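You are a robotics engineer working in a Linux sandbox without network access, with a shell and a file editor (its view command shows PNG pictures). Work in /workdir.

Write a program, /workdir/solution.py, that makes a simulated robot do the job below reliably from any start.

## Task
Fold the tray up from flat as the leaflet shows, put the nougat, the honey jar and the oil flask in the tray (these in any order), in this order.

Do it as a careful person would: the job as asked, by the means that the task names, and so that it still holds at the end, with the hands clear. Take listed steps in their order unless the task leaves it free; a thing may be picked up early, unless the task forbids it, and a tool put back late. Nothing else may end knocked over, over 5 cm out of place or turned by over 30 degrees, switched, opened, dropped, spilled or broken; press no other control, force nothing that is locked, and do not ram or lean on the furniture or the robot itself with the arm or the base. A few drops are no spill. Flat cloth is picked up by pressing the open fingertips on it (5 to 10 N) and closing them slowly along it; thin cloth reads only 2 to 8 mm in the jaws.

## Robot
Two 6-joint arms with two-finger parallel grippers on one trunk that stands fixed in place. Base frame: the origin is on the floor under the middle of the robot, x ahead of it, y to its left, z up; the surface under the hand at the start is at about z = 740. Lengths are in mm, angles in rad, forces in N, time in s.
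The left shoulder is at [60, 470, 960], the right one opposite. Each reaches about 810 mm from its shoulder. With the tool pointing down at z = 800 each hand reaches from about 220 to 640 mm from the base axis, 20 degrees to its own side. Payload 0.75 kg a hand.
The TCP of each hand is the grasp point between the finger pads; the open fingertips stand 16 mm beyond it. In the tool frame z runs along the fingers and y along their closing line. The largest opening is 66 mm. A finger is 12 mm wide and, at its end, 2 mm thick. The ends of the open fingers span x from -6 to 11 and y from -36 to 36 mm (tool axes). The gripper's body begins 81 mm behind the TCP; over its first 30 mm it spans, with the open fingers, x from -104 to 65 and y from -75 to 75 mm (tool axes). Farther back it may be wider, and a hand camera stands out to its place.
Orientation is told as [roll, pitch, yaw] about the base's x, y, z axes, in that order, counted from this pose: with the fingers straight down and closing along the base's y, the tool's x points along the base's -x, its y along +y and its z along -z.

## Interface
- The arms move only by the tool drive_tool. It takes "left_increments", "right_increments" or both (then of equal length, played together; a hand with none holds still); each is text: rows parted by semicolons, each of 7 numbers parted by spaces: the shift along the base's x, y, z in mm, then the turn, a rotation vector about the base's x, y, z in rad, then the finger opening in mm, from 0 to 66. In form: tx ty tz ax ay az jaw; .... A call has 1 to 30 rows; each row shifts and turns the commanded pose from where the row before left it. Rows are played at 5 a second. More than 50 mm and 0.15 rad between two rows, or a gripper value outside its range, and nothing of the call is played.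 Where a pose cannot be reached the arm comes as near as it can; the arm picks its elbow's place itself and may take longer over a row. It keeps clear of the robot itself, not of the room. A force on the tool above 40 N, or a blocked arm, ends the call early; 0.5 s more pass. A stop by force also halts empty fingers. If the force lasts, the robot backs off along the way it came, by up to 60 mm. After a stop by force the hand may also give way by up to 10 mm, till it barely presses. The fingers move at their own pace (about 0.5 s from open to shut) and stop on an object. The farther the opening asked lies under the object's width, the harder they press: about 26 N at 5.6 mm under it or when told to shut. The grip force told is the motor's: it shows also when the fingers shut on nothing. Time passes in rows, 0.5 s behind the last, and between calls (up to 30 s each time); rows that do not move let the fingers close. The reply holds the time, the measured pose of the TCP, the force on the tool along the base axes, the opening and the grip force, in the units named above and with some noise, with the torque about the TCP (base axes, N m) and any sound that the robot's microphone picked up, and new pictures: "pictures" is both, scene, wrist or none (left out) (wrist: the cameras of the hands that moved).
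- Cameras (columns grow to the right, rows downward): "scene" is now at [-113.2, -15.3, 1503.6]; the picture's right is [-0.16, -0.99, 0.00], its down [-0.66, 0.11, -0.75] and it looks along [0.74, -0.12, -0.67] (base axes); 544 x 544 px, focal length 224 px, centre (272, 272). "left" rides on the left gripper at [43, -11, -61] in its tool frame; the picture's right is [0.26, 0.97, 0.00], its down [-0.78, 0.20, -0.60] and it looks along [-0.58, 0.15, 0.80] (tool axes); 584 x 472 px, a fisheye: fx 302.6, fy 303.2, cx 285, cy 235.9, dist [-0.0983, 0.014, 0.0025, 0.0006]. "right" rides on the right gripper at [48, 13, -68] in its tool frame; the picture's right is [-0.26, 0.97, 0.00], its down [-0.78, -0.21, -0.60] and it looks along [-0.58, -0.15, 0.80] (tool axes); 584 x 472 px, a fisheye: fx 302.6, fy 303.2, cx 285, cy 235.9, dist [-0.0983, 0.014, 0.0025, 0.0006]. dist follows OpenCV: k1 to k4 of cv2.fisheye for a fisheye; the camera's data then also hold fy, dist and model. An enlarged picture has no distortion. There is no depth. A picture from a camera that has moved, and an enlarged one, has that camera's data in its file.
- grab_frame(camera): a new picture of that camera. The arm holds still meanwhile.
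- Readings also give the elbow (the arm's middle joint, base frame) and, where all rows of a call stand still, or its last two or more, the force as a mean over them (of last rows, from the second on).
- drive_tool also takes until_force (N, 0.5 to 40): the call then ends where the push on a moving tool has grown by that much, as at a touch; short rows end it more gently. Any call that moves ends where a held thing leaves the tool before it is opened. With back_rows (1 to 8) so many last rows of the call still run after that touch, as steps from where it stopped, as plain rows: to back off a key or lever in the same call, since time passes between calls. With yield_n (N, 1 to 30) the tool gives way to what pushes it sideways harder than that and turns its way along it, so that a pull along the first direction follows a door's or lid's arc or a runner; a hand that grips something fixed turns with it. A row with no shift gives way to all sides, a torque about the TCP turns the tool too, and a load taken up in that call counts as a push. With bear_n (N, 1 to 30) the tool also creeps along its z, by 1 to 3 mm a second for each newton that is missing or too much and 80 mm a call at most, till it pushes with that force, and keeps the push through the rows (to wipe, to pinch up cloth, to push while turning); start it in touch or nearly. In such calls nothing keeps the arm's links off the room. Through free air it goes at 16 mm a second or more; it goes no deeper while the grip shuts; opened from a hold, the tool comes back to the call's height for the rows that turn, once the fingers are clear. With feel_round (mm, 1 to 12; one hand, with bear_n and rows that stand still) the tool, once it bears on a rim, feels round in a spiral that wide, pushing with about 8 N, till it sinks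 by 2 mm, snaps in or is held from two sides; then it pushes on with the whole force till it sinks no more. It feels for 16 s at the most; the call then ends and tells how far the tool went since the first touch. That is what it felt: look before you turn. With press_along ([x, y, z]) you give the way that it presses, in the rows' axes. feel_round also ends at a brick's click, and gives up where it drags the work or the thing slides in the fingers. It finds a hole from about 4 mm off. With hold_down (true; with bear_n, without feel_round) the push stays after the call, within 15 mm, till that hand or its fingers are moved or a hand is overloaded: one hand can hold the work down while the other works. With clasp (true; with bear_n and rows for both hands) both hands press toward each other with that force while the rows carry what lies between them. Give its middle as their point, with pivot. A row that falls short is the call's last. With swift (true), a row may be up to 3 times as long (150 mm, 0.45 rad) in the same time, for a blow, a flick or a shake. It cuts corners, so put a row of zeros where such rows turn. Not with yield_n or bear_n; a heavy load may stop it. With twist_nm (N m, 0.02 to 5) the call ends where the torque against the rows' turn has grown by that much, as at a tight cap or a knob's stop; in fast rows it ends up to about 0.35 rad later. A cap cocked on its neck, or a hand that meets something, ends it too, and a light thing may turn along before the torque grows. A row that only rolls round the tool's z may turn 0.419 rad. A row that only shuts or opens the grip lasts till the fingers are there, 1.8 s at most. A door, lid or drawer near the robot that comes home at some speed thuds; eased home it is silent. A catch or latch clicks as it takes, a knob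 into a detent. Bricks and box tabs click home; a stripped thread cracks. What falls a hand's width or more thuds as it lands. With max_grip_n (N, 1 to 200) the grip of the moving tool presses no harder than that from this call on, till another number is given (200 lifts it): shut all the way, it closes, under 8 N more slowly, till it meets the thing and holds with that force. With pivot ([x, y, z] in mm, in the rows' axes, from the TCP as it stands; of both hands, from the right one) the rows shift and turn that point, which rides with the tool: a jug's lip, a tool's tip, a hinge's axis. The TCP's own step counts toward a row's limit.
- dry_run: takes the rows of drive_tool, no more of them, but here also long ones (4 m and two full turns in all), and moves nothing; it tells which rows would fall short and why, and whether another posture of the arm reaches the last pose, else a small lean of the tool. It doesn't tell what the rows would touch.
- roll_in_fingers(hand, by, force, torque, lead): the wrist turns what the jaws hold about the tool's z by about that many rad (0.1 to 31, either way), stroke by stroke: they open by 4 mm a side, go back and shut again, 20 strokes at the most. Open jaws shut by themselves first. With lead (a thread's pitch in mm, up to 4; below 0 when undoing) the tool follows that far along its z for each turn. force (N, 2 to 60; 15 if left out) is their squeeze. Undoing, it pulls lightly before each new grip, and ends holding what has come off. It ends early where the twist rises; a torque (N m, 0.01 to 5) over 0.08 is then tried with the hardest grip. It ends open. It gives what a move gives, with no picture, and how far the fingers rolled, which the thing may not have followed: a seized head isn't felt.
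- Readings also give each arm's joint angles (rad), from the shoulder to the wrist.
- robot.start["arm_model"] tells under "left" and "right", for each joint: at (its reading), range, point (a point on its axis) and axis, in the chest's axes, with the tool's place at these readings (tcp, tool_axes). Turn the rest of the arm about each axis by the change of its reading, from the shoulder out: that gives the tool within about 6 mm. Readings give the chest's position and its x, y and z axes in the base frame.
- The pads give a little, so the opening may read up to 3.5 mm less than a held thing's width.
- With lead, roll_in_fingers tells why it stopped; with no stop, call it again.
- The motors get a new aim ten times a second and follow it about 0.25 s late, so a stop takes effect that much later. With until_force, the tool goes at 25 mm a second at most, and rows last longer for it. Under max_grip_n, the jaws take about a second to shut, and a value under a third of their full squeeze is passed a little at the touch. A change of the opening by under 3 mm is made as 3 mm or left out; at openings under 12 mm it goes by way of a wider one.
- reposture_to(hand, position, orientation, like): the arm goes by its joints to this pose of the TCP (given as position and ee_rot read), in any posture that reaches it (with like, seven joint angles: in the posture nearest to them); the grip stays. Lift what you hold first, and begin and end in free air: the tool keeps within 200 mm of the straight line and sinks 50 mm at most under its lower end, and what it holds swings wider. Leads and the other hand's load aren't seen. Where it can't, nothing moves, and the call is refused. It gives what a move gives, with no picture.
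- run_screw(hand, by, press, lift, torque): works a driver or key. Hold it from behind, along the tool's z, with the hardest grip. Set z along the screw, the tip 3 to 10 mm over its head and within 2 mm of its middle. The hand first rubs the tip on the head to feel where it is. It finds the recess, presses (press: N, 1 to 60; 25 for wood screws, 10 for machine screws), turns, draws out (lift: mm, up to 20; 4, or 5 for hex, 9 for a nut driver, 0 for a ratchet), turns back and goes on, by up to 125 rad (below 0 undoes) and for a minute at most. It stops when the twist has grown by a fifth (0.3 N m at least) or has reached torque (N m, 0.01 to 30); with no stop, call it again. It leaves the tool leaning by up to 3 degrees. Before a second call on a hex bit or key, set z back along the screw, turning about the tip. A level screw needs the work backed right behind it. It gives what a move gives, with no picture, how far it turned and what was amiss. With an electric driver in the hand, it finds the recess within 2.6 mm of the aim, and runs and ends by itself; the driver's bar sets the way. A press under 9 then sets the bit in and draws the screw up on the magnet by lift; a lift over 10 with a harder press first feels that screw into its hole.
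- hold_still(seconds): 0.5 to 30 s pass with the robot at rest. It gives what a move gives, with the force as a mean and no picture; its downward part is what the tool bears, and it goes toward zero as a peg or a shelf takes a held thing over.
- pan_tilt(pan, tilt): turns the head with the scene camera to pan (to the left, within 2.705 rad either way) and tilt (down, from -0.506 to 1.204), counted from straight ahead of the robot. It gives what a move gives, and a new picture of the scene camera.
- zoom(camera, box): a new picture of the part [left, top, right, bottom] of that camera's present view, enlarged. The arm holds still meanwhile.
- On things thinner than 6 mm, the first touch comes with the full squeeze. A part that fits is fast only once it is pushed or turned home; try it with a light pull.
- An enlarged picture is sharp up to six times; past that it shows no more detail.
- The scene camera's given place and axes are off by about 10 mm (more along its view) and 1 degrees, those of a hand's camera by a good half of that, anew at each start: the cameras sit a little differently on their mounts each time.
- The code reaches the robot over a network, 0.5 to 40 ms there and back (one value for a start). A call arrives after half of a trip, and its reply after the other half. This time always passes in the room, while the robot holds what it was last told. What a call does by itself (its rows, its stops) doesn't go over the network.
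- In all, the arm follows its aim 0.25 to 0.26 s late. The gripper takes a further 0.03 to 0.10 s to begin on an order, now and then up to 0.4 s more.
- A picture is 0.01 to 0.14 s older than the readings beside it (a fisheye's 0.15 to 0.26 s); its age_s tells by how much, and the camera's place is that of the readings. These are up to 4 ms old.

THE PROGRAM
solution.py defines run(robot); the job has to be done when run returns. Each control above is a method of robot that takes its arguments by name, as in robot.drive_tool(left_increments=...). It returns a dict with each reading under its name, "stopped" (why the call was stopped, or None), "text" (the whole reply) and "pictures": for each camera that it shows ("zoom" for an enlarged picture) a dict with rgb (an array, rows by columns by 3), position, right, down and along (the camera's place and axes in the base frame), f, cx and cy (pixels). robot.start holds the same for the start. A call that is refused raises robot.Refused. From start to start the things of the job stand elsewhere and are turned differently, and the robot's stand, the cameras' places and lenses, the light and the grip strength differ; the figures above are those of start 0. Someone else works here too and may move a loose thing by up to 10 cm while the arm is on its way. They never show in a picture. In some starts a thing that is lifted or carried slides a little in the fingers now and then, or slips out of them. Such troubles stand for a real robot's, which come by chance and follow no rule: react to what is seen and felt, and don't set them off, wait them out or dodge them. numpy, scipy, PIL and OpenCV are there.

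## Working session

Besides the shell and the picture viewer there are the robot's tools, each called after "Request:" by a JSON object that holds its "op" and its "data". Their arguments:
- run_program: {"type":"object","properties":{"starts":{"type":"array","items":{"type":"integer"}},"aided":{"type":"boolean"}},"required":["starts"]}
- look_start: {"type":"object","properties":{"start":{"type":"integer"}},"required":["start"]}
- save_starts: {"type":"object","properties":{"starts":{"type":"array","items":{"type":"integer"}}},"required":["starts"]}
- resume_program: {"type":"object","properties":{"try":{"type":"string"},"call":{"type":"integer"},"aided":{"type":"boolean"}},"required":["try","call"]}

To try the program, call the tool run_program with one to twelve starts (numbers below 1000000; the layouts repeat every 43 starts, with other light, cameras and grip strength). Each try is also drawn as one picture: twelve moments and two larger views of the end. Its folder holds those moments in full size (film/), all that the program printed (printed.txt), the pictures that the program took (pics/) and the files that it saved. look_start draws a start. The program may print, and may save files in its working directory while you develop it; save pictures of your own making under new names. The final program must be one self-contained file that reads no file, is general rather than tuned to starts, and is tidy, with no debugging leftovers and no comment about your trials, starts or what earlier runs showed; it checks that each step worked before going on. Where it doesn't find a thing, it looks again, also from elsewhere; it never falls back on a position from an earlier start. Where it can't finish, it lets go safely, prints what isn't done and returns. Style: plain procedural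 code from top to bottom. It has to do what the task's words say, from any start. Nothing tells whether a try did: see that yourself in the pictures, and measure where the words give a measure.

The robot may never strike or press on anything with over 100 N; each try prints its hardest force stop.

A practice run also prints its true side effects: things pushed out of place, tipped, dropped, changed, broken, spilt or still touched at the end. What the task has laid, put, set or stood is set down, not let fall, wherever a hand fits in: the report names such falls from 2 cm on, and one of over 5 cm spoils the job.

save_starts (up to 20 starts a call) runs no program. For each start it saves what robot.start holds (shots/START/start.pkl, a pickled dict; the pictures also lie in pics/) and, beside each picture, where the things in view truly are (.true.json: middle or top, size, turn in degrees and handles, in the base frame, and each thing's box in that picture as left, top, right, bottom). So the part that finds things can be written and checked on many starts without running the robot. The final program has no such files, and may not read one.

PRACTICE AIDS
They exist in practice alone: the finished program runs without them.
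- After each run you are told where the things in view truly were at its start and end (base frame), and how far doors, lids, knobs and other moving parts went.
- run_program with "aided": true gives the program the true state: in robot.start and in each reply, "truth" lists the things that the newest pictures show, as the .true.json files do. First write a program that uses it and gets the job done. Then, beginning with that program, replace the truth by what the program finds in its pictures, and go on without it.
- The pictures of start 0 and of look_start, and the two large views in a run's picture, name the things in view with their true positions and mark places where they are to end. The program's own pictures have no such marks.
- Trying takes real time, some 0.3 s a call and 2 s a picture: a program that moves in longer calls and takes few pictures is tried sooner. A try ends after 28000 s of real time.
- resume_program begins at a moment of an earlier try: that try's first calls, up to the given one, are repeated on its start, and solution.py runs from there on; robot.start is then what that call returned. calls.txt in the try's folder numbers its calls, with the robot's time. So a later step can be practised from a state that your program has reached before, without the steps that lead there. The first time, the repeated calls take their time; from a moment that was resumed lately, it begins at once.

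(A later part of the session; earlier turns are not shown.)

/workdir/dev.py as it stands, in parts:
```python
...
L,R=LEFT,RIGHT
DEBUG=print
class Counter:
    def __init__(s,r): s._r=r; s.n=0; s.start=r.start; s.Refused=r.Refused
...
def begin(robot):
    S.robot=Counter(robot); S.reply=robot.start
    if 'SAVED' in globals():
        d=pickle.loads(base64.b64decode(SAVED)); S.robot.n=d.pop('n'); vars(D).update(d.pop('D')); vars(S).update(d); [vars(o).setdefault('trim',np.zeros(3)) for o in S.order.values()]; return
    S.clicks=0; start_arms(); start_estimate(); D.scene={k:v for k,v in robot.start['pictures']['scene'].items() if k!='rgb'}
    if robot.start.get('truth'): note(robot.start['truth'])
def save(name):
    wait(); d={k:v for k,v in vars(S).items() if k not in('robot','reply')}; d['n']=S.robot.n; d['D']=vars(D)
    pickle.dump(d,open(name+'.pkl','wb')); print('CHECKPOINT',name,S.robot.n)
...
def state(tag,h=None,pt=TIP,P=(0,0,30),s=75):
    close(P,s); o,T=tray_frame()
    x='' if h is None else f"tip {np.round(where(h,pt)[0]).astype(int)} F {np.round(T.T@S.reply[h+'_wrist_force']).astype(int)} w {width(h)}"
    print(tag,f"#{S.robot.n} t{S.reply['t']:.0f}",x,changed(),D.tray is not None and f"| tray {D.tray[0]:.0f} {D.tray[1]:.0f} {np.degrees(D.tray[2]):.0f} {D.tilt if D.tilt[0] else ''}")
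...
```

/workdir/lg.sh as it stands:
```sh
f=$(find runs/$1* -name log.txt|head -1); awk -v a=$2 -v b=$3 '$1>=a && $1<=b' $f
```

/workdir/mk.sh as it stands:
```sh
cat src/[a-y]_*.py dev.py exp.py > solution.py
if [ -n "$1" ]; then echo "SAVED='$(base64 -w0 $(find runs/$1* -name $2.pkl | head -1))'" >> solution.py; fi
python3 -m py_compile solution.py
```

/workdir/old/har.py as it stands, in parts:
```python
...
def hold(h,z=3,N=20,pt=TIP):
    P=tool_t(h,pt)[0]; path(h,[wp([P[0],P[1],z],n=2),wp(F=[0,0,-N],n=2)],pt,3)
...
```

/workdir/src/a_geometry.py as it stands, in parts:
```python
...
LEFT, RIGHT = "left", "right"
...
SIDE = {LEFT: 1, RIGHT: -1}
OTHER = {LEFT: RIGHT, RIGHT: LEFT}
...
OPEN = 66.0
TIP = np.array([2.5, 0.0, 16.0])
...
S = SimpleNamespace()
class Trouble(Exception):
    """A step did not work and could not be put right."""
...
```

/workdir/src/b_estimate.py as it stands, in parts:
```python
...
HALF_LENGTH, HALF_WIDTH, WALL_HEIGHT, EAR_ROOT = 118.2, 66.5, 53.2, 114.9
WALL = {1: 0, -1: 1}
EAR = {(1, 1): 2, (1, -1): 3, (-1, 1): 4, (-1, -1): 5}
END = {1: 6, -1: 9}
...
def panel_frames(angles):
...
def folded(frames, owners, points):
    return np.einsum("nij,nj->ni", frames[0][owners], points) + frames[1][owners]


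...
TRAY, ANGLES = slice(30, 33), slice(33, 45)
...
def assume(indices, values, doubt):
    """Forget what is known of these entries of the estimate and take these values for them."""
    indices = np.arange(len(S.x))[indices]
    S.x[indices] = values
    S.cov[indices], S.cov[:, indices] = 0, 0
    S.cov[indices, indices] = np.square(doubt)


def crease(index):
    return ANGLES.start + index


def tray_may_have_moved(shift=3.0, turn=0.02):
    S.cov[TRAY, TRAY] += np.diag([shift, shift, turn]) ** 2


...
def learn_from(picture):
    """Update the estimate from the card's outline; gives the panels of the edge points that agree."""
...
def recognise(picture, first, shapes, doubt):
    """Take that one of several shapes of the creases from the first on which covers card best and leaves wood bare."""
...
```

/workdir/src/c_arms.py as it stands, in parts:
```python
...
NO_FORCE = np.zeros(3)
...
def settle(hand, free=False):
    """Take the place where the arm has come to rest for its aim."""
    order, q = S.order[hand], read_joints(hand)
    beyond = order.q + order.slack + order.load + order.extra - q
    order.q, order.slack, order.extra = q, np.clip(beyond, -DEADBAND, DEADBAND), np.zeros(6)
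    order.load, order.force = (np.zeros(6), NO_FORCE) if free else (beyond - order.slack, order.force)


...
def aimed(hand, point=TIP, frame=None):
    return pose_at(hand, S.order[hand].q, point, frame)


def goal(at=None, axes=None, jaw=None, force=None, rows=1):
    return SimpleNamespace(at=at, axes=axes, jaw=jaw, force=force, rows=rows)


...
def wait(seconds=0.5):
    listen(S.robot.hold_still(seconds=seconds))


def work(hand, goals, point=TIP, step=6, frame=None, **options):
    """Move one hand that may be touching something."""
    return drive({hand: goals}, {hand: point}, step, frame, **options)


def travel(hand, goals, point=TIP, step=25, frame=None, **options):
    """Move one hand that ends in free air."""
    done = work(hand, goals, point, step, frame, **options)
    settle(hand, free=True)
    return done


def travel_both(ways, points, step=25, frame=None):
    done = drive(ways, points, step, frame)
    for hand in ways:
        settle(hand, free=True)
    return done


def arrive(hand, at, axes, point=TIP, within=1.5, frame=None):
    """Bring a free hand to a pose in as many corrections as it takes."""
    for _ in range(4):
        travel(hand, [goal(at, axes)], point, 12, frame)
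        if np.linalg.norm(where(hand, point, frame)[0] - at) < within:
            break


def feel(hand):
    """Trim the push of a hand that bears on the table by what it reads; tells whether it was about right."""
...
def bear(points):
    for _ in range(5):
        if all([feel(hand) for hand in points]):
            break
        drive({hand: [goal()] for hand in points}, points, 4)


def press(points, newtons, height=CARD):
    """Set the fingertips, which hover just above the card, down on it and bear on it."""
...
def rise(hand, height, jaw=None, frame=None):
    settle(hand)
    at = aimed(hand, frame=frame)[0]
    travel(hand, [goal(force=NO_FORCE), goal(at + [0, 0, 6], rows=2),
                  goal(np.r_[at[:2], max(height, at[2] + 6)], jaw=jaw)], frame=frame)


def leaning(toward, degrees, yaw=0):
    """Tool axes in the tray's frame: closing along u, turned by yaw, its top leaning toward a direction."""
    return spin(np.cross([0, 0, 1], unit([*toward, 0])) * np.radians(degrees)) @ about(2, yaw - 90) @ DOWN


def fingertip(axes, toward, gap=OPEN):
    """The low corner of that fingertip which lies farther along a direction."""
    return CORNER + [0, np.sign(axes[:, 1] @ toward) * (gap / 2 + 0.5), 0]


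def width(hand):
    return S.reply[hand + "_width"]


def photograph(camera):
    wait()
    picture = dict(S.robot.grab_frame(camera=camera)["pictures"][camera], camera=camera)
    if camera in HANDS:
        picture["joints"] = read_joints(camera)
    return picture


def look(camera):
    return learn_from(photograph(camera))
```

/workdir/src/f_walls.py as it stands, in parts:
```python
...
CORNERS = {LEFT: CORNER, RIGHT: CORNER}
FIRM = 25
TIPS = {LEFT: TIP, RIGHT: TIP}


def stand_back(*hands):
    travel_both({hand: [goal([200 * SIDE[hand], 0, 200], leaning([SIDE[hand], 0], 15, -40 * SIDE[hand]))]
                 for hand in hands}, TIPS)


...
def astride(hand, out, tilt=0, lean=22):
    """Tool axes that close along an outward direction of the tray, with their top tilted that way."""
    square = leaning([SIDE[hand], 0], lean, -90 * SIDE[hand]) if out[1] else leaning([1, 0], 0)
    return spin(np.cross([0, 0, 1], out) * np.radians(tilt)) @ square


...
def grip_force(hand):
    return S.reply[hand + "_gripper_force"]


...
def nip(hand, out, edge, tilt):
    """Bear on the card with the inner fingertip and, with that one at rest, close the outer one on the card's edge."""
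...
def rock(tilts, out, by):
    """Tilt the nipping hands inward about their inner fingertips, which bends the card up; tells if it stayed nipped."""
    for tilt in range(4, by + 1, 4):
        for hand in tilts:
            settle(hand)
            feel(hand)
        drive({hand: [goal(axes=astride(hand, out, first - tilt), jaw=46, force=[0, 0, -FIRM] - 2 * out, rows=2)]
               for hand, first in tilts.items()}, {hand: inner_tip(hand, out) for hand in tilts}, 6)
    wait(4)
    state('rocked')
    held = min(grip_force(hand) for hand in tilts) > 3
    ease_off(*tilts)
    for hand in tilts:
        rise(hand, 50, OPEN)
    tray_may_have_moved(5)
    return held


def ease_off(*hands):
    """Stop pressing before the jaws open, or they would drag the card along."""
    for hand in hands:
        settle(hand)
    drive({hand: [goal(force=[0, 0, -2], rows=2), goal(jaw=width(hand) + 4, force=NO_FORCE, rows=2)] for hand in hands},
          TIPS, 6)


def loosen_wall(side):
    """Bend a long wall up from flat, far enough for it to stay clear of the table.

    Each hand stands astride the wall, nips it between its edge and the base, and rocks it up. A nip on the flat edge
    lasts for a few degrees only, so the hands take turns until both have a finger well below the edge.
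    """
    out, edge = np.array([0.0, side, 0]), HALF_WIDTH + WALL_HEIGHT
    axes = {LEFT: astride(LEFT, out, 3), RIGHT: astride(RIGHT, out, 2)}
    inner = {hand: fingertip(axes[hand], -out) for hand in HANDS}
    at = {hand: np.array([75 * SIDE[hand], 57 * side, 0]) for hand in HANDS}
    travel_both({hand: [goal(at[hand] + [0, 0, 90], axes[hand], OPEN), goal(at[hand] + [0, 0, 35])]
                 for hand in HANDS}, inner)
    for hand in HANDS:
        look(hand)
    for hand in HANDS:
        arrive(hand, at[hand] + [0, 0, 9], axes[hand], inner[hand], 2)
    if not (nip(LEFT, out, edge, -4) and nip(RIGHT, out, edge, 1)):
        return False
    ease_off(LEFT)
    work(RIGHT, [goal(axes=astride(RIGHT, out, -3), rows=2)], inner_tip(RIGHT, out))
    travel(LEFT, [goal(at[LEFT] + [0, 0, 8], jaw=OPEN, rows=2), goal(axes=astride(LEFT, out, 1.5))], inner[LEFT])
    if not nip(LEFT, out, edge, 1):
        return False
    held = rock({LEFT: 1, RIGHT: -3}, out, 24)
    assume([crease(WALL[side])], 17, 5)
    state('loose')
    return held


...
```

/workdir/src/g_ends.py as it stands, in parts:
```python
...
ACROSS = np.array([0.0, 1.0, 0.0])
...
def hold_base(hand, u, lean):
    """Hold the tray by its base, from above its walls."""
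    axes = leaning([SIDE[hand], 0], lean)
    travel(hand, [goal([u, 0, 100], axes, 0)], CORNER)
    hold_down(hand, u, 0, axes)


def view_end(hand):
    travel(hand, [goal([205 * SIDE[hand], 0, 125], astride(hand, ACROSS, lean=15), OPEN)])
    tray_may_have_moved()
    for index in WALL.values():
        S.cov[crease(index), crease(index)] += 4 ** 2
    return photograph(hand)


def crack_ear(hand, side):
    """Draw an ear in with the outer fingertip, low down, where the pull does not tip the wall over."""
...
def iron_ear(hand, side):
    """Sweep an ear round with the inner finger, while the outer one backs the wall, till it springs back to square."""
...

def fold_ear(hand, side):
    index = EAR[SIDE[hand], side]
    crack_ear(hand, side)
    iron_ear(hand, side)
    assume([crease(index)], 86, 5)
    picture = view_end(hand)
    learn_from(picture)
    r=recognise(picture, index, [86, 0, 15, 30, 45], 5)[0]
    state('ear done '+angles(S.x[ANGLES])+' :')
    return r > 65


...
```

```bash
cd /workdir && python3 - <<'EOF'
p='src/g_ends.py'; s=open(p).read()
a=s.index('def fold_ear')
s=s[:a]+'''def fold_ears(hand):
    """Fold both ears at this hand's end of the tray, while the other hand holds the base."""
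    stand_back(hand)
    hold_base(OTHER[hand], -10 * SIDE[hand], 25)
    learn_from(view_end(hand))
    for side in WALL:
        index = EAR[SIDE[hand], side]
        for _ in range(3):
            if S.x[crease(index)] < 35:
                crack_ear(hand, side)
            iron_ear(hand, side)
            assume([crease(index)], 86, 5)
            picture = view_end(hand)
            learn_from(picture)
            if recognise(picture, index, [86, 0, 15, 30, 45], 5)[0] > 65:
                break
        else:
            raise Trouble("an ear does not fold in")
        state('ear')
    rise(OTHER[hand], 100)


def on_flap(end, outer, curl, radius=38):
    """A point behind an end's inner wall, with the outer wall at one angle and the two creases above it curled."""
    angles = np.zeros(12)
    angles[END[end]:END[end] + 3] = outer, curl / 2, curl / 2
    return folded(panel_frames(angles), [END[end] + 2], np.array([[(178.1 + radius) * end, 0, 0]]))[0]


def loosen_flap(hand):
    """Nip an end's flat flap by its edge and bend the inner wall up a little, so that a fingertip gets under it."""
    end = SIDE[hand]
    out = np.array([end, 0.0, 0])
    axes = astride(hand, out, 3)
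    inner = fingertip(axes, -out)
    travel(hand, [goal([166.5 * end, 5, 100], axes, OPEN), goal([166.5 * end, 5, 40])], inner)
    look(hand)
    arrive(hand, [166.5 * end, 5, 9], axes, inner, 2)
    held = nip(hand, out, 229, -4) and rock({hand: -4}, out, 20)
    let_go(hand)
    assume(crease(END[end]) + np.arange(3), [0.5, 1, 6], [1, 2, 3])
    state('loose')
    return held


def lift_flap(hand):
    """Work a slanting fingertip under an end's loosened flap and curl it up, so that it stays standing."""
    end, axes = SIDE[hand], leaning([SIDE[hand], 0], 45)
    tip = TIP + [0, np.sign(axes[0, 1]) * end * 18, 0]
    travel(hand, [goal([240 * end, 0, 110], axes, 35), goal([240 * end, 0, 35])], tip)
    look(hand)
    arrive(hand, [237 * end, 0, 6], axes, tip, 2)
    work(hand, [goal([232 * end, 0, 2.5], rows=2), goal([216 * end, 0, 2.5], force=[-2 * end, 0, 0], rows=4)], tip)
    work(hand, [goal([213 * end, 0, 12], force=[-3 * end, 0, 1], rows=3), goal([209 * end, 0, 25], rows=3)], tip)
    work(hand, [goal(on_flap(end, outer, 22, 36), force=NO_FORCE) for outer in np.linspace(13, 88, 16)], tip)
    wait(4)
    travel(hand, [goal(on_flap(end, 88 * s, 22 * s, 36 + 30 * (1 - s))) for s in np.linspace(1, 0.35, 8)], tip, 12)
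    travel(hand, [goal([240 * end, 0, 130])], tip)


def hold_wall(hand):
    """Pinch the far wall upright and hold the tray down by it; its end then backs the end wall."""
    other = OTHER[hand]
    axes, at = astride(hand, -ACROSS, -2, 25), np.array([40 * SIDE[hand], -HALF_WIDTH, 28])
    travel(hand, [goal(at + [25 * SIDE[hand], 0, 70], axes, OPEN)])
    hold_base(other, 45 * SIDE[other], 20)
    look(hand)
    arrive(hand, at, axes, TIP, 2)
    work(hand, [goal(jaw=30, rows=3), goal(jaw=0, rows=3), goal(rows=4)], max_grip_n=25)
    assume([crease(WALL[-1])], 90, 2)
    lean_on(hand, 22)
    rise(other, 100)
    state('held',hand)


def roll_end(hand):
    """Push the standing flap over with the inner finger, back it with the outer one, and pinch the two walls home."""
    end = SIDE[hand]
    out = np.array([end, 0.0, 0])
    axes = astride(hand, out, 20)
    way = np.sign(axes[:, 1] @ out)
    inner = TIP - way * np.array([0, 28.5, 0])
    if S.x[crease(END[end] + 1)] + S.x[crease(END[end] + 2)] < 50:
        travel(hand, [goal([225 * end, 0, 130], axes, 54), goal([205 * end, 0, 75])], inner)
        for outer, curl in ((70, 15), (90, 22), (91, 45), (91, 68)):
            arrive(hand, on_flap(end, outer, curl), axes, inner, 2)
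    else:
        travel(hand, [goal([140 * end, 0, 130], astride(hand, out, 45), 54), goal([135 * end, 0, 76])], inner)
        travel(hand, [goal([86 * end, 0, 76])], inner, 8)
    arrive(hand, on_flap(end, 91, 90), axes, inner, 2)
    for curl, lean in ((105, 16), (120, 12), (135, 8), (150, 5), (165, 4)):
        at, axes = on_flap(end, 90, curl), astride(hand, out, lean)
        gap = (120.5 + 3 * (curl < 110) - end * at[0]) / np.cos(np.radians(lean))
        work(hand, [goal(at + way * axes[:, 1] * gap / 2, axes, gap - 1, rows=3), goal()], max_grip_n=30)
        state(f'roll {curl}',hand,TIP,(110*end,0,50),40)
    settle(hand, free=True)
    arrive(hand, [111 * end, 0, 16], axes, TIP, 2)
    shut(hand)
    state(f'pinch g{grip_force(hand):.0f}',hand,TIP,(110*end,0,50),40)
    lean_on(hand, FIRM)
    for tilt in (0, -4, -7):
        feel(hand)
        work(hand, [goal(axes=astride(hand, out, tilt), rows=3), goal()])
    state(f'rocked g{grip_force(hand):.0f}',hand,TIP,(110*end,0,50),40)
    let_go(hand)


def seat_tabs(hand):
    """Press the wall top down, which drives the tabs into their slots."""
    at, axes = np.array([112 * SIDE[hand], 0, 65]), astride(hand, ACROSS, lean=5)
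    travel(hand, [goal(at + [0, 0, 35], axes, 60)])
    look(hand)
    arrive(hand, at, axes, TIP, 1.2)
    press({hand: TIP}, 28, 57)
    wait(1)
    state('seated',hand,TIP,(110*SIDE[hand],0,50),40)
    rise(hand, 100)


FLAT, STANDING, CURLED, CLOSED = (0.5, 1, 6), (48, 2, 9), (52, 43, 62), (90, 78, 101)


def end_shape(hand, expected):
    """Which of its four shapes an end is seen to have."""
    first = END[SIDE[hand]]
    assume(crease(first) + np.arange(3), expected, 5)
    travel(hand, [goal([215 * SIDE[hand], 30, 150], astride(hand, ACROSS, 20, 15), OPEN)])
    tray_may_have_moved()
    picture = photograph(hand)
    learn_from(picture)
    shapes = [expected, FLAT, STANDING, CURLED, CLOSED]
    seen = recognise(picture, first, shapes, 5)
    state('shape '+angles(S.x[ANGLES])+' :')
    return min(shapes, key=lambda shape: np.linalg.norm(seen - shape))


def close_end(hand):
    """Raise an end wall, roll it over the ears and lock its tabs, while the other hand holds the tray."""
    stand_back(hand)
    hold_wall(OTHER[hand])
    shape, clicks = FLAT, S.clicks
    for _ in range(9):
        if shape == FLAT:
            if loosen_flap(hand):
                lift_flap(hand)
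                shape = end_shape(hand, STANDING)
        elif shape != CLOSED:
            clicks = S.clicks
            roll_end(hand)
            shape = end_shape(hand, CLOSED)
        else:
            seat_tabs(hand)
            shape = end_shape(hand, CLOSED)
            if shape == CLOSED and S.clicks >= clicks + 2:
                break
    let_go(OTHER[hand])
    if shape != CLOSED:
        raise Trouble("an end wall does not close")
'''
open(p,'w').write(s)

p='src/f_walls.py'; s=open(p).read()
s=s.replace('''    held = min(grip_force(hand) for hand in tilts) > 3
    ease_off(*tilts)
    for hand in tilts:
        rise(hand, 50, OPEN)
    tray_may_have_moved(5)
    return held
''','''    return min(grip_force(hand) for hand in tilts) > 3
''')
s=s.replace('''def loosen_wall(side):''','''def let_go(*hands):
    ease_off(*hands)
    travel_both({hand: [goal(aimed(hand)[0] + [0, 0, 3], jaw=width(hand) + 25, rows=3)] for hand in hands}, TIPS)
    for hand in hands:
        rise(hand, 100)
    tray_may_have_moved(4)


def shut(hand):
    for _ in range(3):
        if work(hand, [goal(jaw=0, rows=7)]):
            break


def lean_on(hand, newtons):
    """Bear down on what the jaws hold."""
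    settle(hand)
    S.order[hand].force, S.order[hand].trim = np.array([0.0, 0, -newtons]), np.array([0.0, 0, newtons])
    bear({hand: TIP})


def loosen_wall(side):''')
s=s.replace('''    held = rock({LEFT: 1, RIGHT: -3}, out, 24)
''','''    held = rock({LEFT: 1, RIGHT: -3}, out, 24)
    let_go(LEFT, RIGHT)
''').replace("    state('rocked')\n","")
open(p,'w').write(s)
p='src/c_arms.py'; s=open(p).read()
s=s.replace('''    picture = dict(S.robot.grab_frame(camera=camera)["pictures"][camera], camera=camera)
''','''    reply = S.robot.grab_frame(camera=camera)
    S.clicks += reply["text"].lower().count("click")
    picture = dict(reply["pictures"][camera], camera=camera)
''')
open(p,'w').write(s)
EOF
cat > exp.py <<'EOF'
def run(robot):
    begin(robot)
    close_end(L)
    save('left')
    close_end(R)
    save('folded')
EOF
sh mk.sh 054_start14 ears
```

```text
(no output)
```

Request:
{"op": "resume_program", "data": {"try": "054_start14", "call": 340, "aided": true}}

```text
start 14: the program crashed; ended at 976 s after 470 calls; force stops 2, the hardest at 56 N; side effects: none; picture: runs/055_start14/film.png
truly, at the start (base frame, mm): tray middle [375.0, 17.0, 741.0], turned -72.0 degrees; nougat middle [591.0, 193.0, 756.0], turned -134.0 degrees; tray inside top [379.0, 18.0, 743.0], turned -72.0 degrees; honey jar middle [378.0, 412.0, 772.0], turned -175.0 degrees; oil flask middle [362.0, -396.0, 803.0], turned -42.0 degrees; tray front wall middle [287.0, -12.0, 741.0], turned to 0.0 degrees (shut 90.0, open 0.0); tray right front ear middle [333.0, -149.0, 741.0], turned to 0.0 degrees (shut 90.0, open 0.0); tray left wall top middle [321.0, 183.0, 741.0], turned to 0.0 degrees (shut 90.0, open 0.0); tray left inner wall middle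 [312.0, 211.0, 741.0], turned to 0.0 degrees (shut 90.0, open 0.0); tray left outer wall middle [330.0, 155.0, 741.0], turned to 0.0 degrees (shut 90.0, open 0.0); tray left front ear middle [243.0, 126.0, 741.0], turned to 0.0 degrees (shut 90.0, open 0.0); tray right outer wall middle [421.0, -121.0, 741.0], turned to 0.0 degrees (shut 90.0, open 0.0); tray right wall top middle [430.0, -149.0, 741.0], turned to 0.0 degrees (shut 90.0, open 0.0); tray left back ear middle [418.0, 183.0, 741.0], turned to 0.0 degrees (shut 90.0, open 0.0); tray right inner wall middle [439.0, -177.0, 741.0], turned to 0.0 degrees (shut 90.0, open 0.0); tray right back ear middle [508.0, -92.0, 741.0], turned to 0.0 degrees (shut 90.0, open 0.0)
truly, at the end (base frame, mm): tray middle [406.0, 6.0, 741.0], turned -89.0 degrees; nougat middle [591.0, 193.0, 756.0], turned -134.0 degrees; tray inside top [410.0, 6.0, 743.0], turned -89.0 degrees; honey jar middle [378.0, 412.0, 772.0], turned -175.0 degrees; oil flask middle [362.0, -396.0, 803.0], turned -42.0 degrees; tray back wall middle [472.0, 7.0, 768.0], turned to 90.6 degrees (shut 90.0, open 0.0); tray left wall top middle [404.0, 121.0, 795.0], turned to 85.2 degrees (shut 90.0, open 0.0); tray left back ear middle [440.0, 121.0, 766.0], turned to 89.6 degrees (shut 90.0, open 0.0); tray left inner wall middle [404.0, 117.0, 769.0], turned to 94.0 degrees (shut 90.0, open 0.0); tray right inner wall middle [409.0, -175.0, 775.0], turned to 2.9 degrees (shut 90.0, open 0.0); tray left outer wall middle [404.0, 124.0, 768.0], turned to 89.5 degrees (shut 90.0, open 0.0); tray right front ear middle [363.0, -129.0, 768.0], turned to 49.5 degrees (shut 90.0, open 0.0); tray left front ear middle [366.0, 120.0, 768.0], turned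 to 89.6 degrees (shut 90.0, open 0.0); tray right wall top middle [408.0, -167.0, 747.0], turned to 67.8 degrees (shut 90.0, open 0.0); tray front wall middle [338.0, 4.0, 768.0], turned to 87.8 degrees (shut 90.0, open 0.0); tray right back ear middle [451.0, -127.0, 767.0], turned to 52.1 degrees (shut 90.0, open 0.0)
truly, parts that move: tray front wall turns from 90 (shut) to 0 (open) degrees: 0 at the start, 0 to 91.4 on the way, 87.8 at the end; tray right front ear turns from 90 (shut) to 0 (open) degrees: 0 at the start, -0.9 to 151.2 on the way, 49.5 at the end; tray left wall top turns from 90 (shut) to 0 (open) degrees: 0 at the start, 0 to 96.5 on the way, 85.2 at the end; tray left inner wall turns from 90 (shut) to 0 (open) degrees: 0 at the start, -0.2 to 102 on the way, 94 at the end; tray left outer wall turns from 90 (shut) to 0 (open) degrees: 0 at the start, -0.1 to 90.5 on the way, 89.5 at the end; tray left front ear turns from 90 (shut) to 0 (open) degrees: 0 at the start, -0.9 to 150.5 on the way, 89.6 at the end; tray right outer wall turns from 90 (shut) to 0 (open) degrees: 0 at the start, -0.1 to 90.5 on the way, 2.1 at the end; tray right wall top turns from 90 (shut) to 0 (open) degrees: 0 at the start, -5.2 to 146.3 on the way, 67.8 at the end
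393 1 92 (1, 744.0)
recognise 9 [    0. -6102.    -1.  -528.  -250.]
shape N=81 F=91 LN=81 LF=84 RN=87 RF=84 Lo=89 Lt=67 Li=108 Ro=94 Rt=78 Ri=101 : #704 t868  F=91 RF=51 | tray 395 4 92 (1, 743.0)
seated #717 t879 tip [-139   24    6] F [ 5 -4  8] w 59.3 RN=24 RF=46 Ro=2 Rt=68 Ri=3 | tray 386 -4 91 (1, 744.0)
recognise 9 [    0. -3508.   218.  -576.  -250.]
shape N=81 F=91 LN=81 LF=84 RN=87 RF=84 Lo=89 Lt=67 Li=111 Ro=54 Rt=2 Ri=9 : #722 t884  N=88 RN=49 RF=49 | tray 391 1 91 (1, 743.0)
roll 105 #738 t903 tip [-100    1   43] F [-4  5  2] w 49.0  | tray 391 1 92 (1, 743.0)
roll 120 #740 t904 tip [-99   2  37] F [-4  5  1] w 42.0  | tray 391 1 92 (1, 743.0)
roll 135 #742 t905 tip [-103    1   30] F [-5  6  2] w 36.0  | tray 391 1 92 (1, 743.0)
roll 150 #744 t907 tip [-105    1   24] F [-5  4  1] w 27.9  | tray 391 1 92 (1, 743.0)
roll 165 #746 t908 tip [-110    3   19] F [ 2 -1  3] w 19.0  | tray 391 1 92 (1, 743.0)
pinch g21 #749 t911 tip [-110    1   16] F [-2  2  2] w 0.0  | tray 391 2 92 (1, 743.0)
rocked g21 #758 t919 tip [-115    5    2] F [-2  2 25] w 0.0 RF=50 | tray 390 1 92 (1, 743.0)
recognise 9 [    0. -3964.   261.  -608.  -250.]
shape N=81 F=90 LN=81 LF=84 RN=87 RF=84 Lo=89 Lt=66 Li=112 Ro=55 Rt=2 Ri=9 : #765 t928   | tray 394 5 91 
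roll 105 #777 t944 tip [-99   1  44] F [-4  5  2] w 49.0 RF=51 | tray 394 4 92 (1, 742.0)
roll 120 #779 t945 tip [-99   0  35] F [-6  5  2] w 42.0  | tray 394 4 92 (1, 742.0)
roll 135 #781 t947 tip [-102    0   27] F [-4  3  1] w 36.0  | tray 394 4 92 (1, 742.0)
roll 150 #783 t948 tip [-105    0   22] F [-5  5  1] w 27.9  | tray 394 4 92 (1, 742.0)
roll 165 #785 t949 tip [-112    1   17] F [ 1 -1  1] w 19.0  | tray 394 4 92 (1, 742.0)
pinch g21 #791 t954 tip [-112    1   16] F [ 1 -3 -4] w 0.0  | tray 394 4 92 (1, 742.0)
rocked g21 #800 t962 tip [-121   10    2] F [-4  5 25] w 0.0  | tray 393 4 92 
recognise 9 [    0. -4175.   394.  -562.  -250.]
shape N=81 F=90 LN=81 LF=84 RN=87 RF=84 Lo=89 Lt=66 Li=113 Ro=50 Rt=2 Ri=9 : #807 t972  RF=52 | tray 395 5 92 
Traceback (most recent call last):
  File "solution.py", line 1105, in run
    close_end(R)
    ~~~~~~~~~^^^
  File "solution.py", line 1036, in close_end
    raise Trouble("an end wall does not close")
<run_path>.Trouble: an end wall does not close
```

```bash
cd /workdir && head -42 runs/055_start14/printed.txt | cut -c1-190
```

```text
held #355 t457 tip [-39 -67  29] F [ 0 -1 22] w 2.0 F=92 | tray 386 -3 92 
loose #378 t485   | tray 386 -3 92 
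loose #400 t512  Li=8 | tray 386 -3 92 
recognise 6 [     0. -16087.   -250.  -1618.   -724.]
shape N=81 F=91 LN=86 LF=86 RN=86 RF=86 Lo=48 Li=9 : #416 t546  LF=88 Lo=47 Lt=1 Li=10 | tray 386 -3 92 
roll 105 #433 t566 tip [99  2 43] F [4 5 4] w 48.8 N=82 LN=93 LF=90 Lo=88 Lt=76 Li=27 | tray 386 -3 92 
roll 120 #435 t567 tip [100   1  37] F [5 5 5] w 42.0 Li=41 | tray 386 -3 92 
roll 135 #437 t569 tip [103  -1  29] F [1 0 5] w 34.7 N=84 LN=90 Lt=81 Li=54 | tray 387 -3 92 
roll 150 #439 t571 tip [106   0  23] F [4 3 6] w 26.3 N=85 Lt=92 Li=59 | tray 387 -4 92 
roll 165 #441 t573 tip [108   1  22] F [-3 -1 11] w 20.2 Lo=89 Lt=95 Li=65 Ro=1 | tray 387 -4 92 
pinch g26 #447 t578 tip [108   0  18] F [-1  3 19] w 20.8 Lt=96 | tray 387 -4 92 
rocked g27 #452 t583 tip [115   0   7] F [-2 -1 15] w 9.8 Lo=90 Lt=78 Li=102 | tray 387 -4 92 
  # 453 heard: click, click
recognise 6 [     0. -17453.  -1971.  -1226.   -250.]
shape N=81 F=91 LN=86 LF=84 RN=87 RF=86 Lo=90 Lt=78 Li=101 : #459 t593  N=88 Lo=90 Lt=82 Li=98 | tray 385 -4 92 
seated #469 t602 tip [112   0  56] F [-3 -2 26] w 59.8 Lt=85 Li=94 | tray 385 -4 92 
recognise 6 [     0. -16801.  -2034.  -1344.   -250.]
shape N=81 F=91 LN=86 LF=84 RN=87 RF=86 Lo=89 Lt=78 Li=101 : #474 t606   | tray 385 -4 92 
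CHECKPOINT left 478
held #496 t635 tip [ 38 -67  28] F [ 4  4 23] w 2.0  | tray 386 -4 91 
loose #521 t665  Ro=-0 Ri=4 | tray 386 -4 91 
recognise 9 [     0. -15217.   -250.    124.    867.]
shape N=81 F=91 LN=83 LF=84 RN=87 RF=86 Lo=88 Lt=71 Li=101 Ro=95 Rt=78 Ri=101 : #536 t698  RF=88 Ro=49 Rt=1 Ri=7 | tray 386 -4 91 
seated #551 t710 tip [-120    3   49] F [ 2 -4 28] w 60.1 RN=85 RF=87 Ro=25 | tray 386 -4 91 
recognise 9 [    0. -4068.   430.  -843.  -250.]
shape N=81 F=91 LN=81 LF=84 RN=87 RF=86 Lo=88 Lt=69 Li=102 Ro=47 Rt=2 Ri=9 : #556 t714  N=90 RN=86 Ro=37 | tray 386 -4 91 
roll 105 #574 t734 tip [-98   0  50] F [-6  7  1] w 48.8 RN=90 RF=90 Ro=90 Ri=9 | tray 386 -4 91 
roll 120 #576 t736 tip [-100   -3   44] F [-7  5  1] w 42.2  | tray 387 -3 91 
roll 135 #578 t737 tip [-102   -4   38] F [-7  4  2] w 36.5  | tray 387 -3 91 
roll 150 #580 t738 tip [-106   -4   32] F [-7  5  2] w 28.9 Ro=88 | tray 387 -2 91 
roll 165 #582 t740 tip [-113   -2   25] F [-3  1  2] w 19.2 RN=89 Ro=82 | tray 388 -1 91 
  # 587 stopped stopped in row 1 (right hand): the force on the tool passed its limit at 56 N (the reading
pinch g27 #589 t746 tip [-114   -6   23] F [ 1 -1  1] w 5.5 Ro=90 Rt=-4 Ri=4 | tray 390 1 91 
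rocked g27 #596 t752 tip [-115   -5   22] F [-5  4 25] w 5.9 Rt=4 Ri=12 | tray 390 0 91 
recognise 9 [     0. -15368.  -1466.  -1092.   -250.]
shape N=81 F=91 LN=80 LF=84 RN=87 RF=86 Lo=88 Lt=69 Li=104 Ro=93 Rt=78 Ri=101 : #603 t762  RF=88 Ro=51 Rt=1 Ri=9 | tray 390 0 91 
seated #618 t774 tip [-117    4   49] F [ 2 -3 29] w 59.0 RN=88 Ro=46 | tray 390 -1 91 
recognise 9 [     0. -13178.    603.   -805.   -250.]
shape N=81 F=91 LN=79 LF=84 RN=87 RF=86 Lo=88 Lt=68 Li=107 Ro=44 Rt=2 Ri=9 : #623 t778  N=91 | tray 390 -1 91 
roll 105 #640 t798 tip [-100    1   44] F [-4  5  3] w 48.4 RN=90 RF=90 Ro=87 Rt=77 Ri=26 | tray 390 0 91 
roll 120 #642 t799 tip [-101    0   37] F [-5  4  3] w 41.6 Ro=90 Rt=89 | tray 390 0 91 
roll 135 #644 t801 tip [-104    0   31] F [-3  4  4] w 36.7 Rt=100 Ri=28 | tray 391 0 91 
```

```bash
cd /workdir && sh lg.sh 055 357 400 | cut -c1-150; sh lg.sh 055 500 520 | cut -c1-150
```

```text
359 loosen_flap l n4 aim 167 5 9 err 1.4 3.6 -1.3 rot 0.3 -0.1 -0.4 F 0 0 0 | 3 4 2 jaw 66 65.7 0 
360 loosen_flap l n1 aim 167 5 9 err -0.3 1.6 -1.4 rot 0.0 0.1 -0.2 F 0 0 0 | 3 3 2 jaw 66 65.7 0 
361 loosen_flap l n1 aim 167 5 9 err -0.9 -1.2 0.3 rot -0.1 -0.0 0.1 F 0 0 0 | 2 3 -2 jaw 66 65.7 0 
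362 nip l n3 aim 166 4 2 err -0.2 -0.7 1.4 rot -0.1 0.0 0.4 F 0 0 -8 0 0 0| 2 5 19 jaw 66 66.0 1 
363 nip l n1 aim 166 3 3 err 0.4 0.0 -0.1 rot 0.1 -0.1 0.1 F 0 0 -25 0 0 13| 0 1 18 jaw 66 65.3 0 
364 nip l n1 aim 166 3 3 err 0.5 0.0 -0.2 rot 0.1 -0.1 0.1 F 0 0 -25 0 0 7| -1 2 23 jaw 66 65.1 0 
365 nip l n4 aim 165 3 3 err 3.7 -0.1 -0.7 rot 0.4 -0.5 -0.0 F 0 0 -25 0 0 6| 4 4 23 jaw 61 60.8 0 
366 nip l n3 aim 167 3 3 err 1.8 -0.2 -0.7 rot 0.1 0.1 0.5 F 0 0 -25 0 0 5| 5 6 22 jaw 57 56.8 0 
367 nip l n1 aim 169 3 3 err 1.8 -0.1 -0.7 rot 0.5 -0.2 0.4 F 0 0 -25 0 1 2| 1 2 24 jaw 57 56.7 0 
368 nip l n6 aim 169 3 3 err 1.4 -0.1 -0.6 rot 0.2 -0.2 0.5 F 0 0 -25 0 1 2| 4 3 24 jaw 54 55.6 5 
369 rock l n2 aim 171 3 2 err 0.0 -0.1 0.2 rot -0.1 0.3 0.4 F -2 -0 -25 0 1 0| 5 5 27 jaw 46 54.5 13 
370 rock l n2 aim 172 3 3 err -3.9 0.4 -0.9 rot -0.7 0.6 0.2 F -2 -0 -25 0 1 2| -1 -2 19 jaw 46 46.1 0 
371 rock l n2 aim 172 3 3 err -0.7 -0.2 0.1 rot -0.4 0.3 0.2 F -2 -0 -25 0 1 -4| 4 1 26 jaw 46 45.0 0 
372 rock l n2 aim 172 3 3 err -0.2 -0.3 -0.1 rot -0.1 0.3 0.3 F -2 -0 -25 0 1 -3| 5 2 26 jaw 46 44.5 0 
373 rock l n2 aim 172 3 3 err -0.3 0.0 -0.2 rot -0.1 0.4 0.3 F -2 -0 -25 0 1 -1| 5 4 28 jaw 46 43.9 0 
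375 ease_off l n4 aim 192 -2 12 err 1.1 -0.8 0.5 rot 0.2 -0.2 -0.2 F 0 0 0 | -0 1 11 jaw 48 47.1 0 
376 let_go l n3 aim 192 -2 15 err 8.5 -6.7 1.5 rot 0.1 -0.6 0.2 F 0 0 0 | 1 -3 3 jaw 66 64.5 0 
377 rise l n7 aim 201 -9 100 err -7.5 4.9 -5.8 rot 0.3 -0.1 -0.7 F 0 0 0 | 0 -1 -4 jaw 66 66.0 0 
379 loosen_flap l n9 aim 167 5 40 err -3.5 -1.3 6.5 rot -0.4 1.0 0.9 F 0 0 0 | -1 -2 2 jaw 66 66.0 0 
382 loosen_flap l n4 aim 167 5 9 err -2.9 1.7 2.4 rot -0.0 0.6 -0.1 F 0 0 0 | 2 2 2 jaw 66 66.0 0 
383 loosen_flap l n1 aim 167 5 9 err -1.4 1.3 -0.4 rot 0.2 -0.1 -0.5 F 0 0 0 | 3 4 1 jaw 66 66.0 0 
384 nip l n3 aim 165 6 2 err 0.8 0.4 1.2 rot 0.1 -0.1 0.1 F 0 0 -8 0 0 0| 5 6 18 jaw 66 66.0 0 
385 nip l n1 aim 166 7 3 err 0.2 -0.0 -0.1 rot -0.1 -0.2 0.0 F 0 0 -25 1 1 12| -1 -1 19 jaw 66 65.7 0 
386 nip l n1 aim 166 7 3 err 0.4 0.2 -0.3 rot -0.1 -0.2 -0.2 F 0 0 -25 1 1 7| -5 -2 23 jaw 66 65.4 0 
387 nip l n4 aim 164 7 3 err 3.3 0.0 -0.3 rot 0.1 -0.2 0.1 F 0 0 -25 1 1 5| 3 4 26 jaw 61 62.7 6 
388 nip l n3 aim 166 7 3 err 1.4 -0.1 -0.4 rot -0.1 0.0 -0.4 F 0 0 -25 1 1 6| 1 2 20 jaw 57 58.2 2 
389 nip l n1 aim 168 7 3 err 1.4 -0.0 -0.4 rot -0.1 0.0 -0.4 F 0 0 -25 1 1 2| 2 0 24 jaw 57 58.2 2 
390 nip l n6 aim 168 7 3 err 1.1 -0.4 -0.2 rot -0.2 0.1 -0.3 F 0 0 -25 1 1 1| 4 3 26 jaw 54 57.7 11 
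391 rock l n2 aim 170 6 3 err -0.1 0.3 0.0 rot 0.1 0.2 -0.3 F -2 0 -25 1 1 3| 6 4 25 jaw 46 57.5 13 
392 rock l n2 aim 170 7 3 err 0.0 -0.2 -0.0 rot -0.0 0.2 -0.3 F -2 0 -25 1 1 3| 5 3 25 jaw 46 57.5 12 
393 rock l n2 aim 170 7 3 err -0.4 0.2 -0.0 rot 0.1 0.3 -0.3 F -2 0 -25 1 1 3| 5 3 25 jaw 46 57.2 12 
394 rock l n2 aim 170 7 3 err 0.2 -0.3 0.2 rot -0.2 0.3 -0.4 F -2 0 -25 1 1 3| 4 4 26 jaw 46 56.9 11 
395 rock l n2 aim 170 6 3 err 1.3 0.3 -0.8 rot 0.1 -0.4 -0.4 F -2 0 -25 1 1 4| 4 1 24 jaw 46 54.1 13 
397 ease_off l n4 aim 197 1 14 err 1.8 -1.3 1.0 rot 0.1 -0.2 -0.2 F 0 0 0 | 2 0 7 jaw 58 57.3 0 
398 let_go l n3 aim 197 1 17 err 4.7 -3.3 -0.5 rot -0.0 -0.5 -0.2 F 0 0 0 | -5 -7 1 jaw 66 65.3 0 
399 rise l n7 aim 202 -2 100 err -4.3 2.4 -3.6 rot 0.8 -0.1 -0.9 F 0 0 0 | -0 -0 -4 jaw 66 66.0 0 
500 loosen_flap r n4 aim -167 5 9 err -2.0 1.6 0.5 rot 0.3 -0.2 -0.0 F 0 0 0 | -1 1 1 jaw 66 66.0 0 
501 loosen_flap r n1 aim -167 5 9 err -1.8 3.4 -1.7 rot 0.4 0.1 -0.0 F 0 0 0 | -3 5 3 jaw 66 66.0 0 
502 loosen_flap r n1 aim -167 5 9 err 1.2 -0.2 -0.6 rot 0.3 0.1 0.2 F 0 0 0 | -3 4 2 jaw 66 66.0 0 
503 nip r n3 aim -165 5 2 err 0.5 0.4 0.8 rot 0.3 0.3 -0.1 F 0 0 -8 0 0 0| -4 5 18 jaw 66 66.0 0 
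504 nip r n1 aim -165 5 3 err -0.2 0.2 -0.4 rot -0.1 0.2 0.2 F 0 0 -25 -0 0 12| 0 0 18 jaw 66 65.7 0 
505 nip r n1 aim -165 5 3 err -0.1 0.3 -0.5 rot -0.0 0.3 0.2 F 0 0 -25 -0 0 7| -2 0 22 jaw 66 65.7 0 
506 nip r n1 aim -165 5 3 err -0.1 0.2 -0.6 rot -0.0 0.3 0.2 F 0 0 -25 -0 0 5| 2 -3 27 jaw 66 65.7 0 
507 nip r n4 aim -164 5 2 err -0.2 -0.3 0.1 rot 0.2 0.2 0.0 F 0 0 -25 -0 0 6| -4 4 22 jaw 62 62.3 0 
508 nip r n1 aim -164 5 2 err -0.2 -0.3 0.1 rot 0.2 0.2 0.0 F 0 0 -25 -0 0 3| -3 3 25 jaw 62 62.3 0 
509 nip r n3 aim -165 5 2 err -0.2 -0.5 0.2 rot 0.2 0.1 0.2 F 0 0 -25 -0 0 4| -5 5 30 jaw 59 61.9 9 
510 nip r n1 aim -166 5 2 err -0.2 -0.6 0.2 rot 0.3 0.5 0.2 F 0 0 -25 -0 1 7| -4 5 27 jaw 59 61.9 8 
511 nip r n6 aim -166 5 2 err -0.0 -0.1 0.2 rot 0.3 0.3 0.2 F 0 0 -25 -1 1 9| -5 5 23 jaw 55 61.6 13 
512 rock r n2 aim -166 5 2 err -0.2 -0.2 -0.0 rot -0.1 0.2 0.2 F 2 -0 -25 -1 1 5| -5 4 24 jaw 46 61.4 12 
513 rock r n2 aim -166 5 2 err 0.5 -0.0 0.1 rot 0.2 0.2 0.1 F 2 -0 -25 -1 1 4| -5 3 24 jaw 46 61.1 11 
514 rock r n2 aim -166 5 2 err 0.2 0.0 0.1 rot 0.2 0.6 0.2 F 2 -0 -25 -1 1 4| -6 5 25 jaw 46 60.8 12 
515 rock r n2 aim -166 5 3 err -0.1 0.3 -0.2 rot 0.2 0.2 0.2 F 2 -0 -25 -1 2 4| -5 5 25 jaw 46 60.5 13 
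516 rock r n2 aim -166 5 3 err 0.3 0.0 -0.0 rot 0.4 0.4 0.2 F 2 -0 -25 -1 2 4| -5 5 25 jaw 46 60.1 11 
518 ease_off r n4 aim -194 -0 15 err -2.9 -0.5 1.6 rot 0.6 0.7 0.6 F 0 0 0 | -5 4 14 jaw 64 62.7 0 
519 let_go r n3 aim -194 -0 18 err -3.5 -0.9 -0.7 rot 0.6 0.9 0.7 F 0 0 0 | -2 1 2 jaw 66 64.9 0 
520 rise r n7 aim -197 -1 100 err 4.3 0.1 -4.0 rot 0.0 -0.1 0.3 F 0 0 0 | 0 -0 -3 jaw 66 65.7 0 
```

```bash
cd /workdir && python3 - <<'EOF'
p='src/g_ends.py'; s=open(p).read()
a=s.index('    for curl, lean in ((105, 16)'); b=s.index("    state(f'pinch g")
s=s[:a]+'''    for curl, lean, radius in ((105, 16, 38), (120, 12, 39), (135, 8, 42)):
        at, axes = on_flap(end, 90, curl, radius), astride(hand, out, lean)
        gap = (120.5 + 3 * (curl < 110) - end * at[0]) / np.cos(np.radians(lean))
        work(hand, [goal(at + way * axes[:, 1] * gap / 2, axes, gap - 1, rows=3), goal()], max_grip_n=12)
    state(f'roll {curl}',hand,TIP,(110*end,0,50),40)
    axes = astride(hand, out, 4)
    for lift in (8, 13, 18):
        work(hand, [goal([103 * end, 0, 22], axes, 34, rows=3)])
        for share in np.linspace(1, 6, 6) / 6:
            work(hand, [goal([(103 + 12 * share) * end, 0, 22 + lift * share], jaw=34 - 26 * share, rows=2)])
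        shut(hand)
        state(f'swung',hand,TIP,(110*end,0,50),40)
        if width(hand) < 11.5:
            break
    work(hand, [goal(jaw=15, rows=3)], max_grip_n=30)
    settle(hand, free=True)
    arrive(hand, [112 * end, 0, 16], axes, TIP, 2)
    shut(hand)
'''+s[b:]
s=s.replace('''    travel(hand, [goal([215 * SIDE[hand], 30, 150], astride(hand, ACROSS, 20, 15), OPEN)])
''','''    travel(hand, [goal([175 * SIDE[hand], 60, 150], leaning([SIDE[hand], 0], 8), OPEN)])
''')
s=s.replace('''def loosen_flap(hand):''','''def loosen_flap(hand, tilt):''').replace('''    axes = astride(hand, out, 3)
    inner = fingertip(axes, -out)
    travel(hand, [goal([166.5''','''    axes = astride(hand, out, tilt)
    inner = fingertip(axes, -out)
    travel(hand, [goal([166.5''')
s=s.replace('''    for _ in range(9):
        if shape == FLAT:
            if loosen_flap(hand):''','''    for nudge in TILT_NUDGES * 2:
        if shape == FLAT:
            if loosen_flap(hand, 2.7 + nudge):''')
s=s.replace('''        raise Trouble("an end wall does not close")
''','''        raise Trouble("an end wall does not close")
    assume(crease(END[SIDE[hand]]) + np.arange(3), [89.5, 85, 94], 0.5)
    assume([crease(EAR[SIDE[hand], side]) for side in WALL], 89.5, 0.5)
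    assume([crease(index) for index in WALL.values()], 89, 1)
''')
open(p,'w').write(s)
p='src/f_walls.py'; s=open(p).read()
s=s.replace("FIRM = 25\n","FIRM = 25\nTILT_NUDGES = (0, -0.6, 0.6, -1.2, 1.2, 0)\n")
open(p,'w').write(s)
s=open('dev.py').read()
s=s.replace("DEBUG=print\n","def DEBUG(*a): open('log.txt','a').write(str(S.robot.n)+' '+' '.join(map(str,a))+'\\n')\n")
open('dev.py','w').write(s)
EOF
sed -i "s/state('shape '+angles(S.x\[ANGLES\])+' :')/state(f'shape {seen.round()} :')/" src/g_ends.py
sh mk.sh 054_start14 ears
```

```text
(no output)
```

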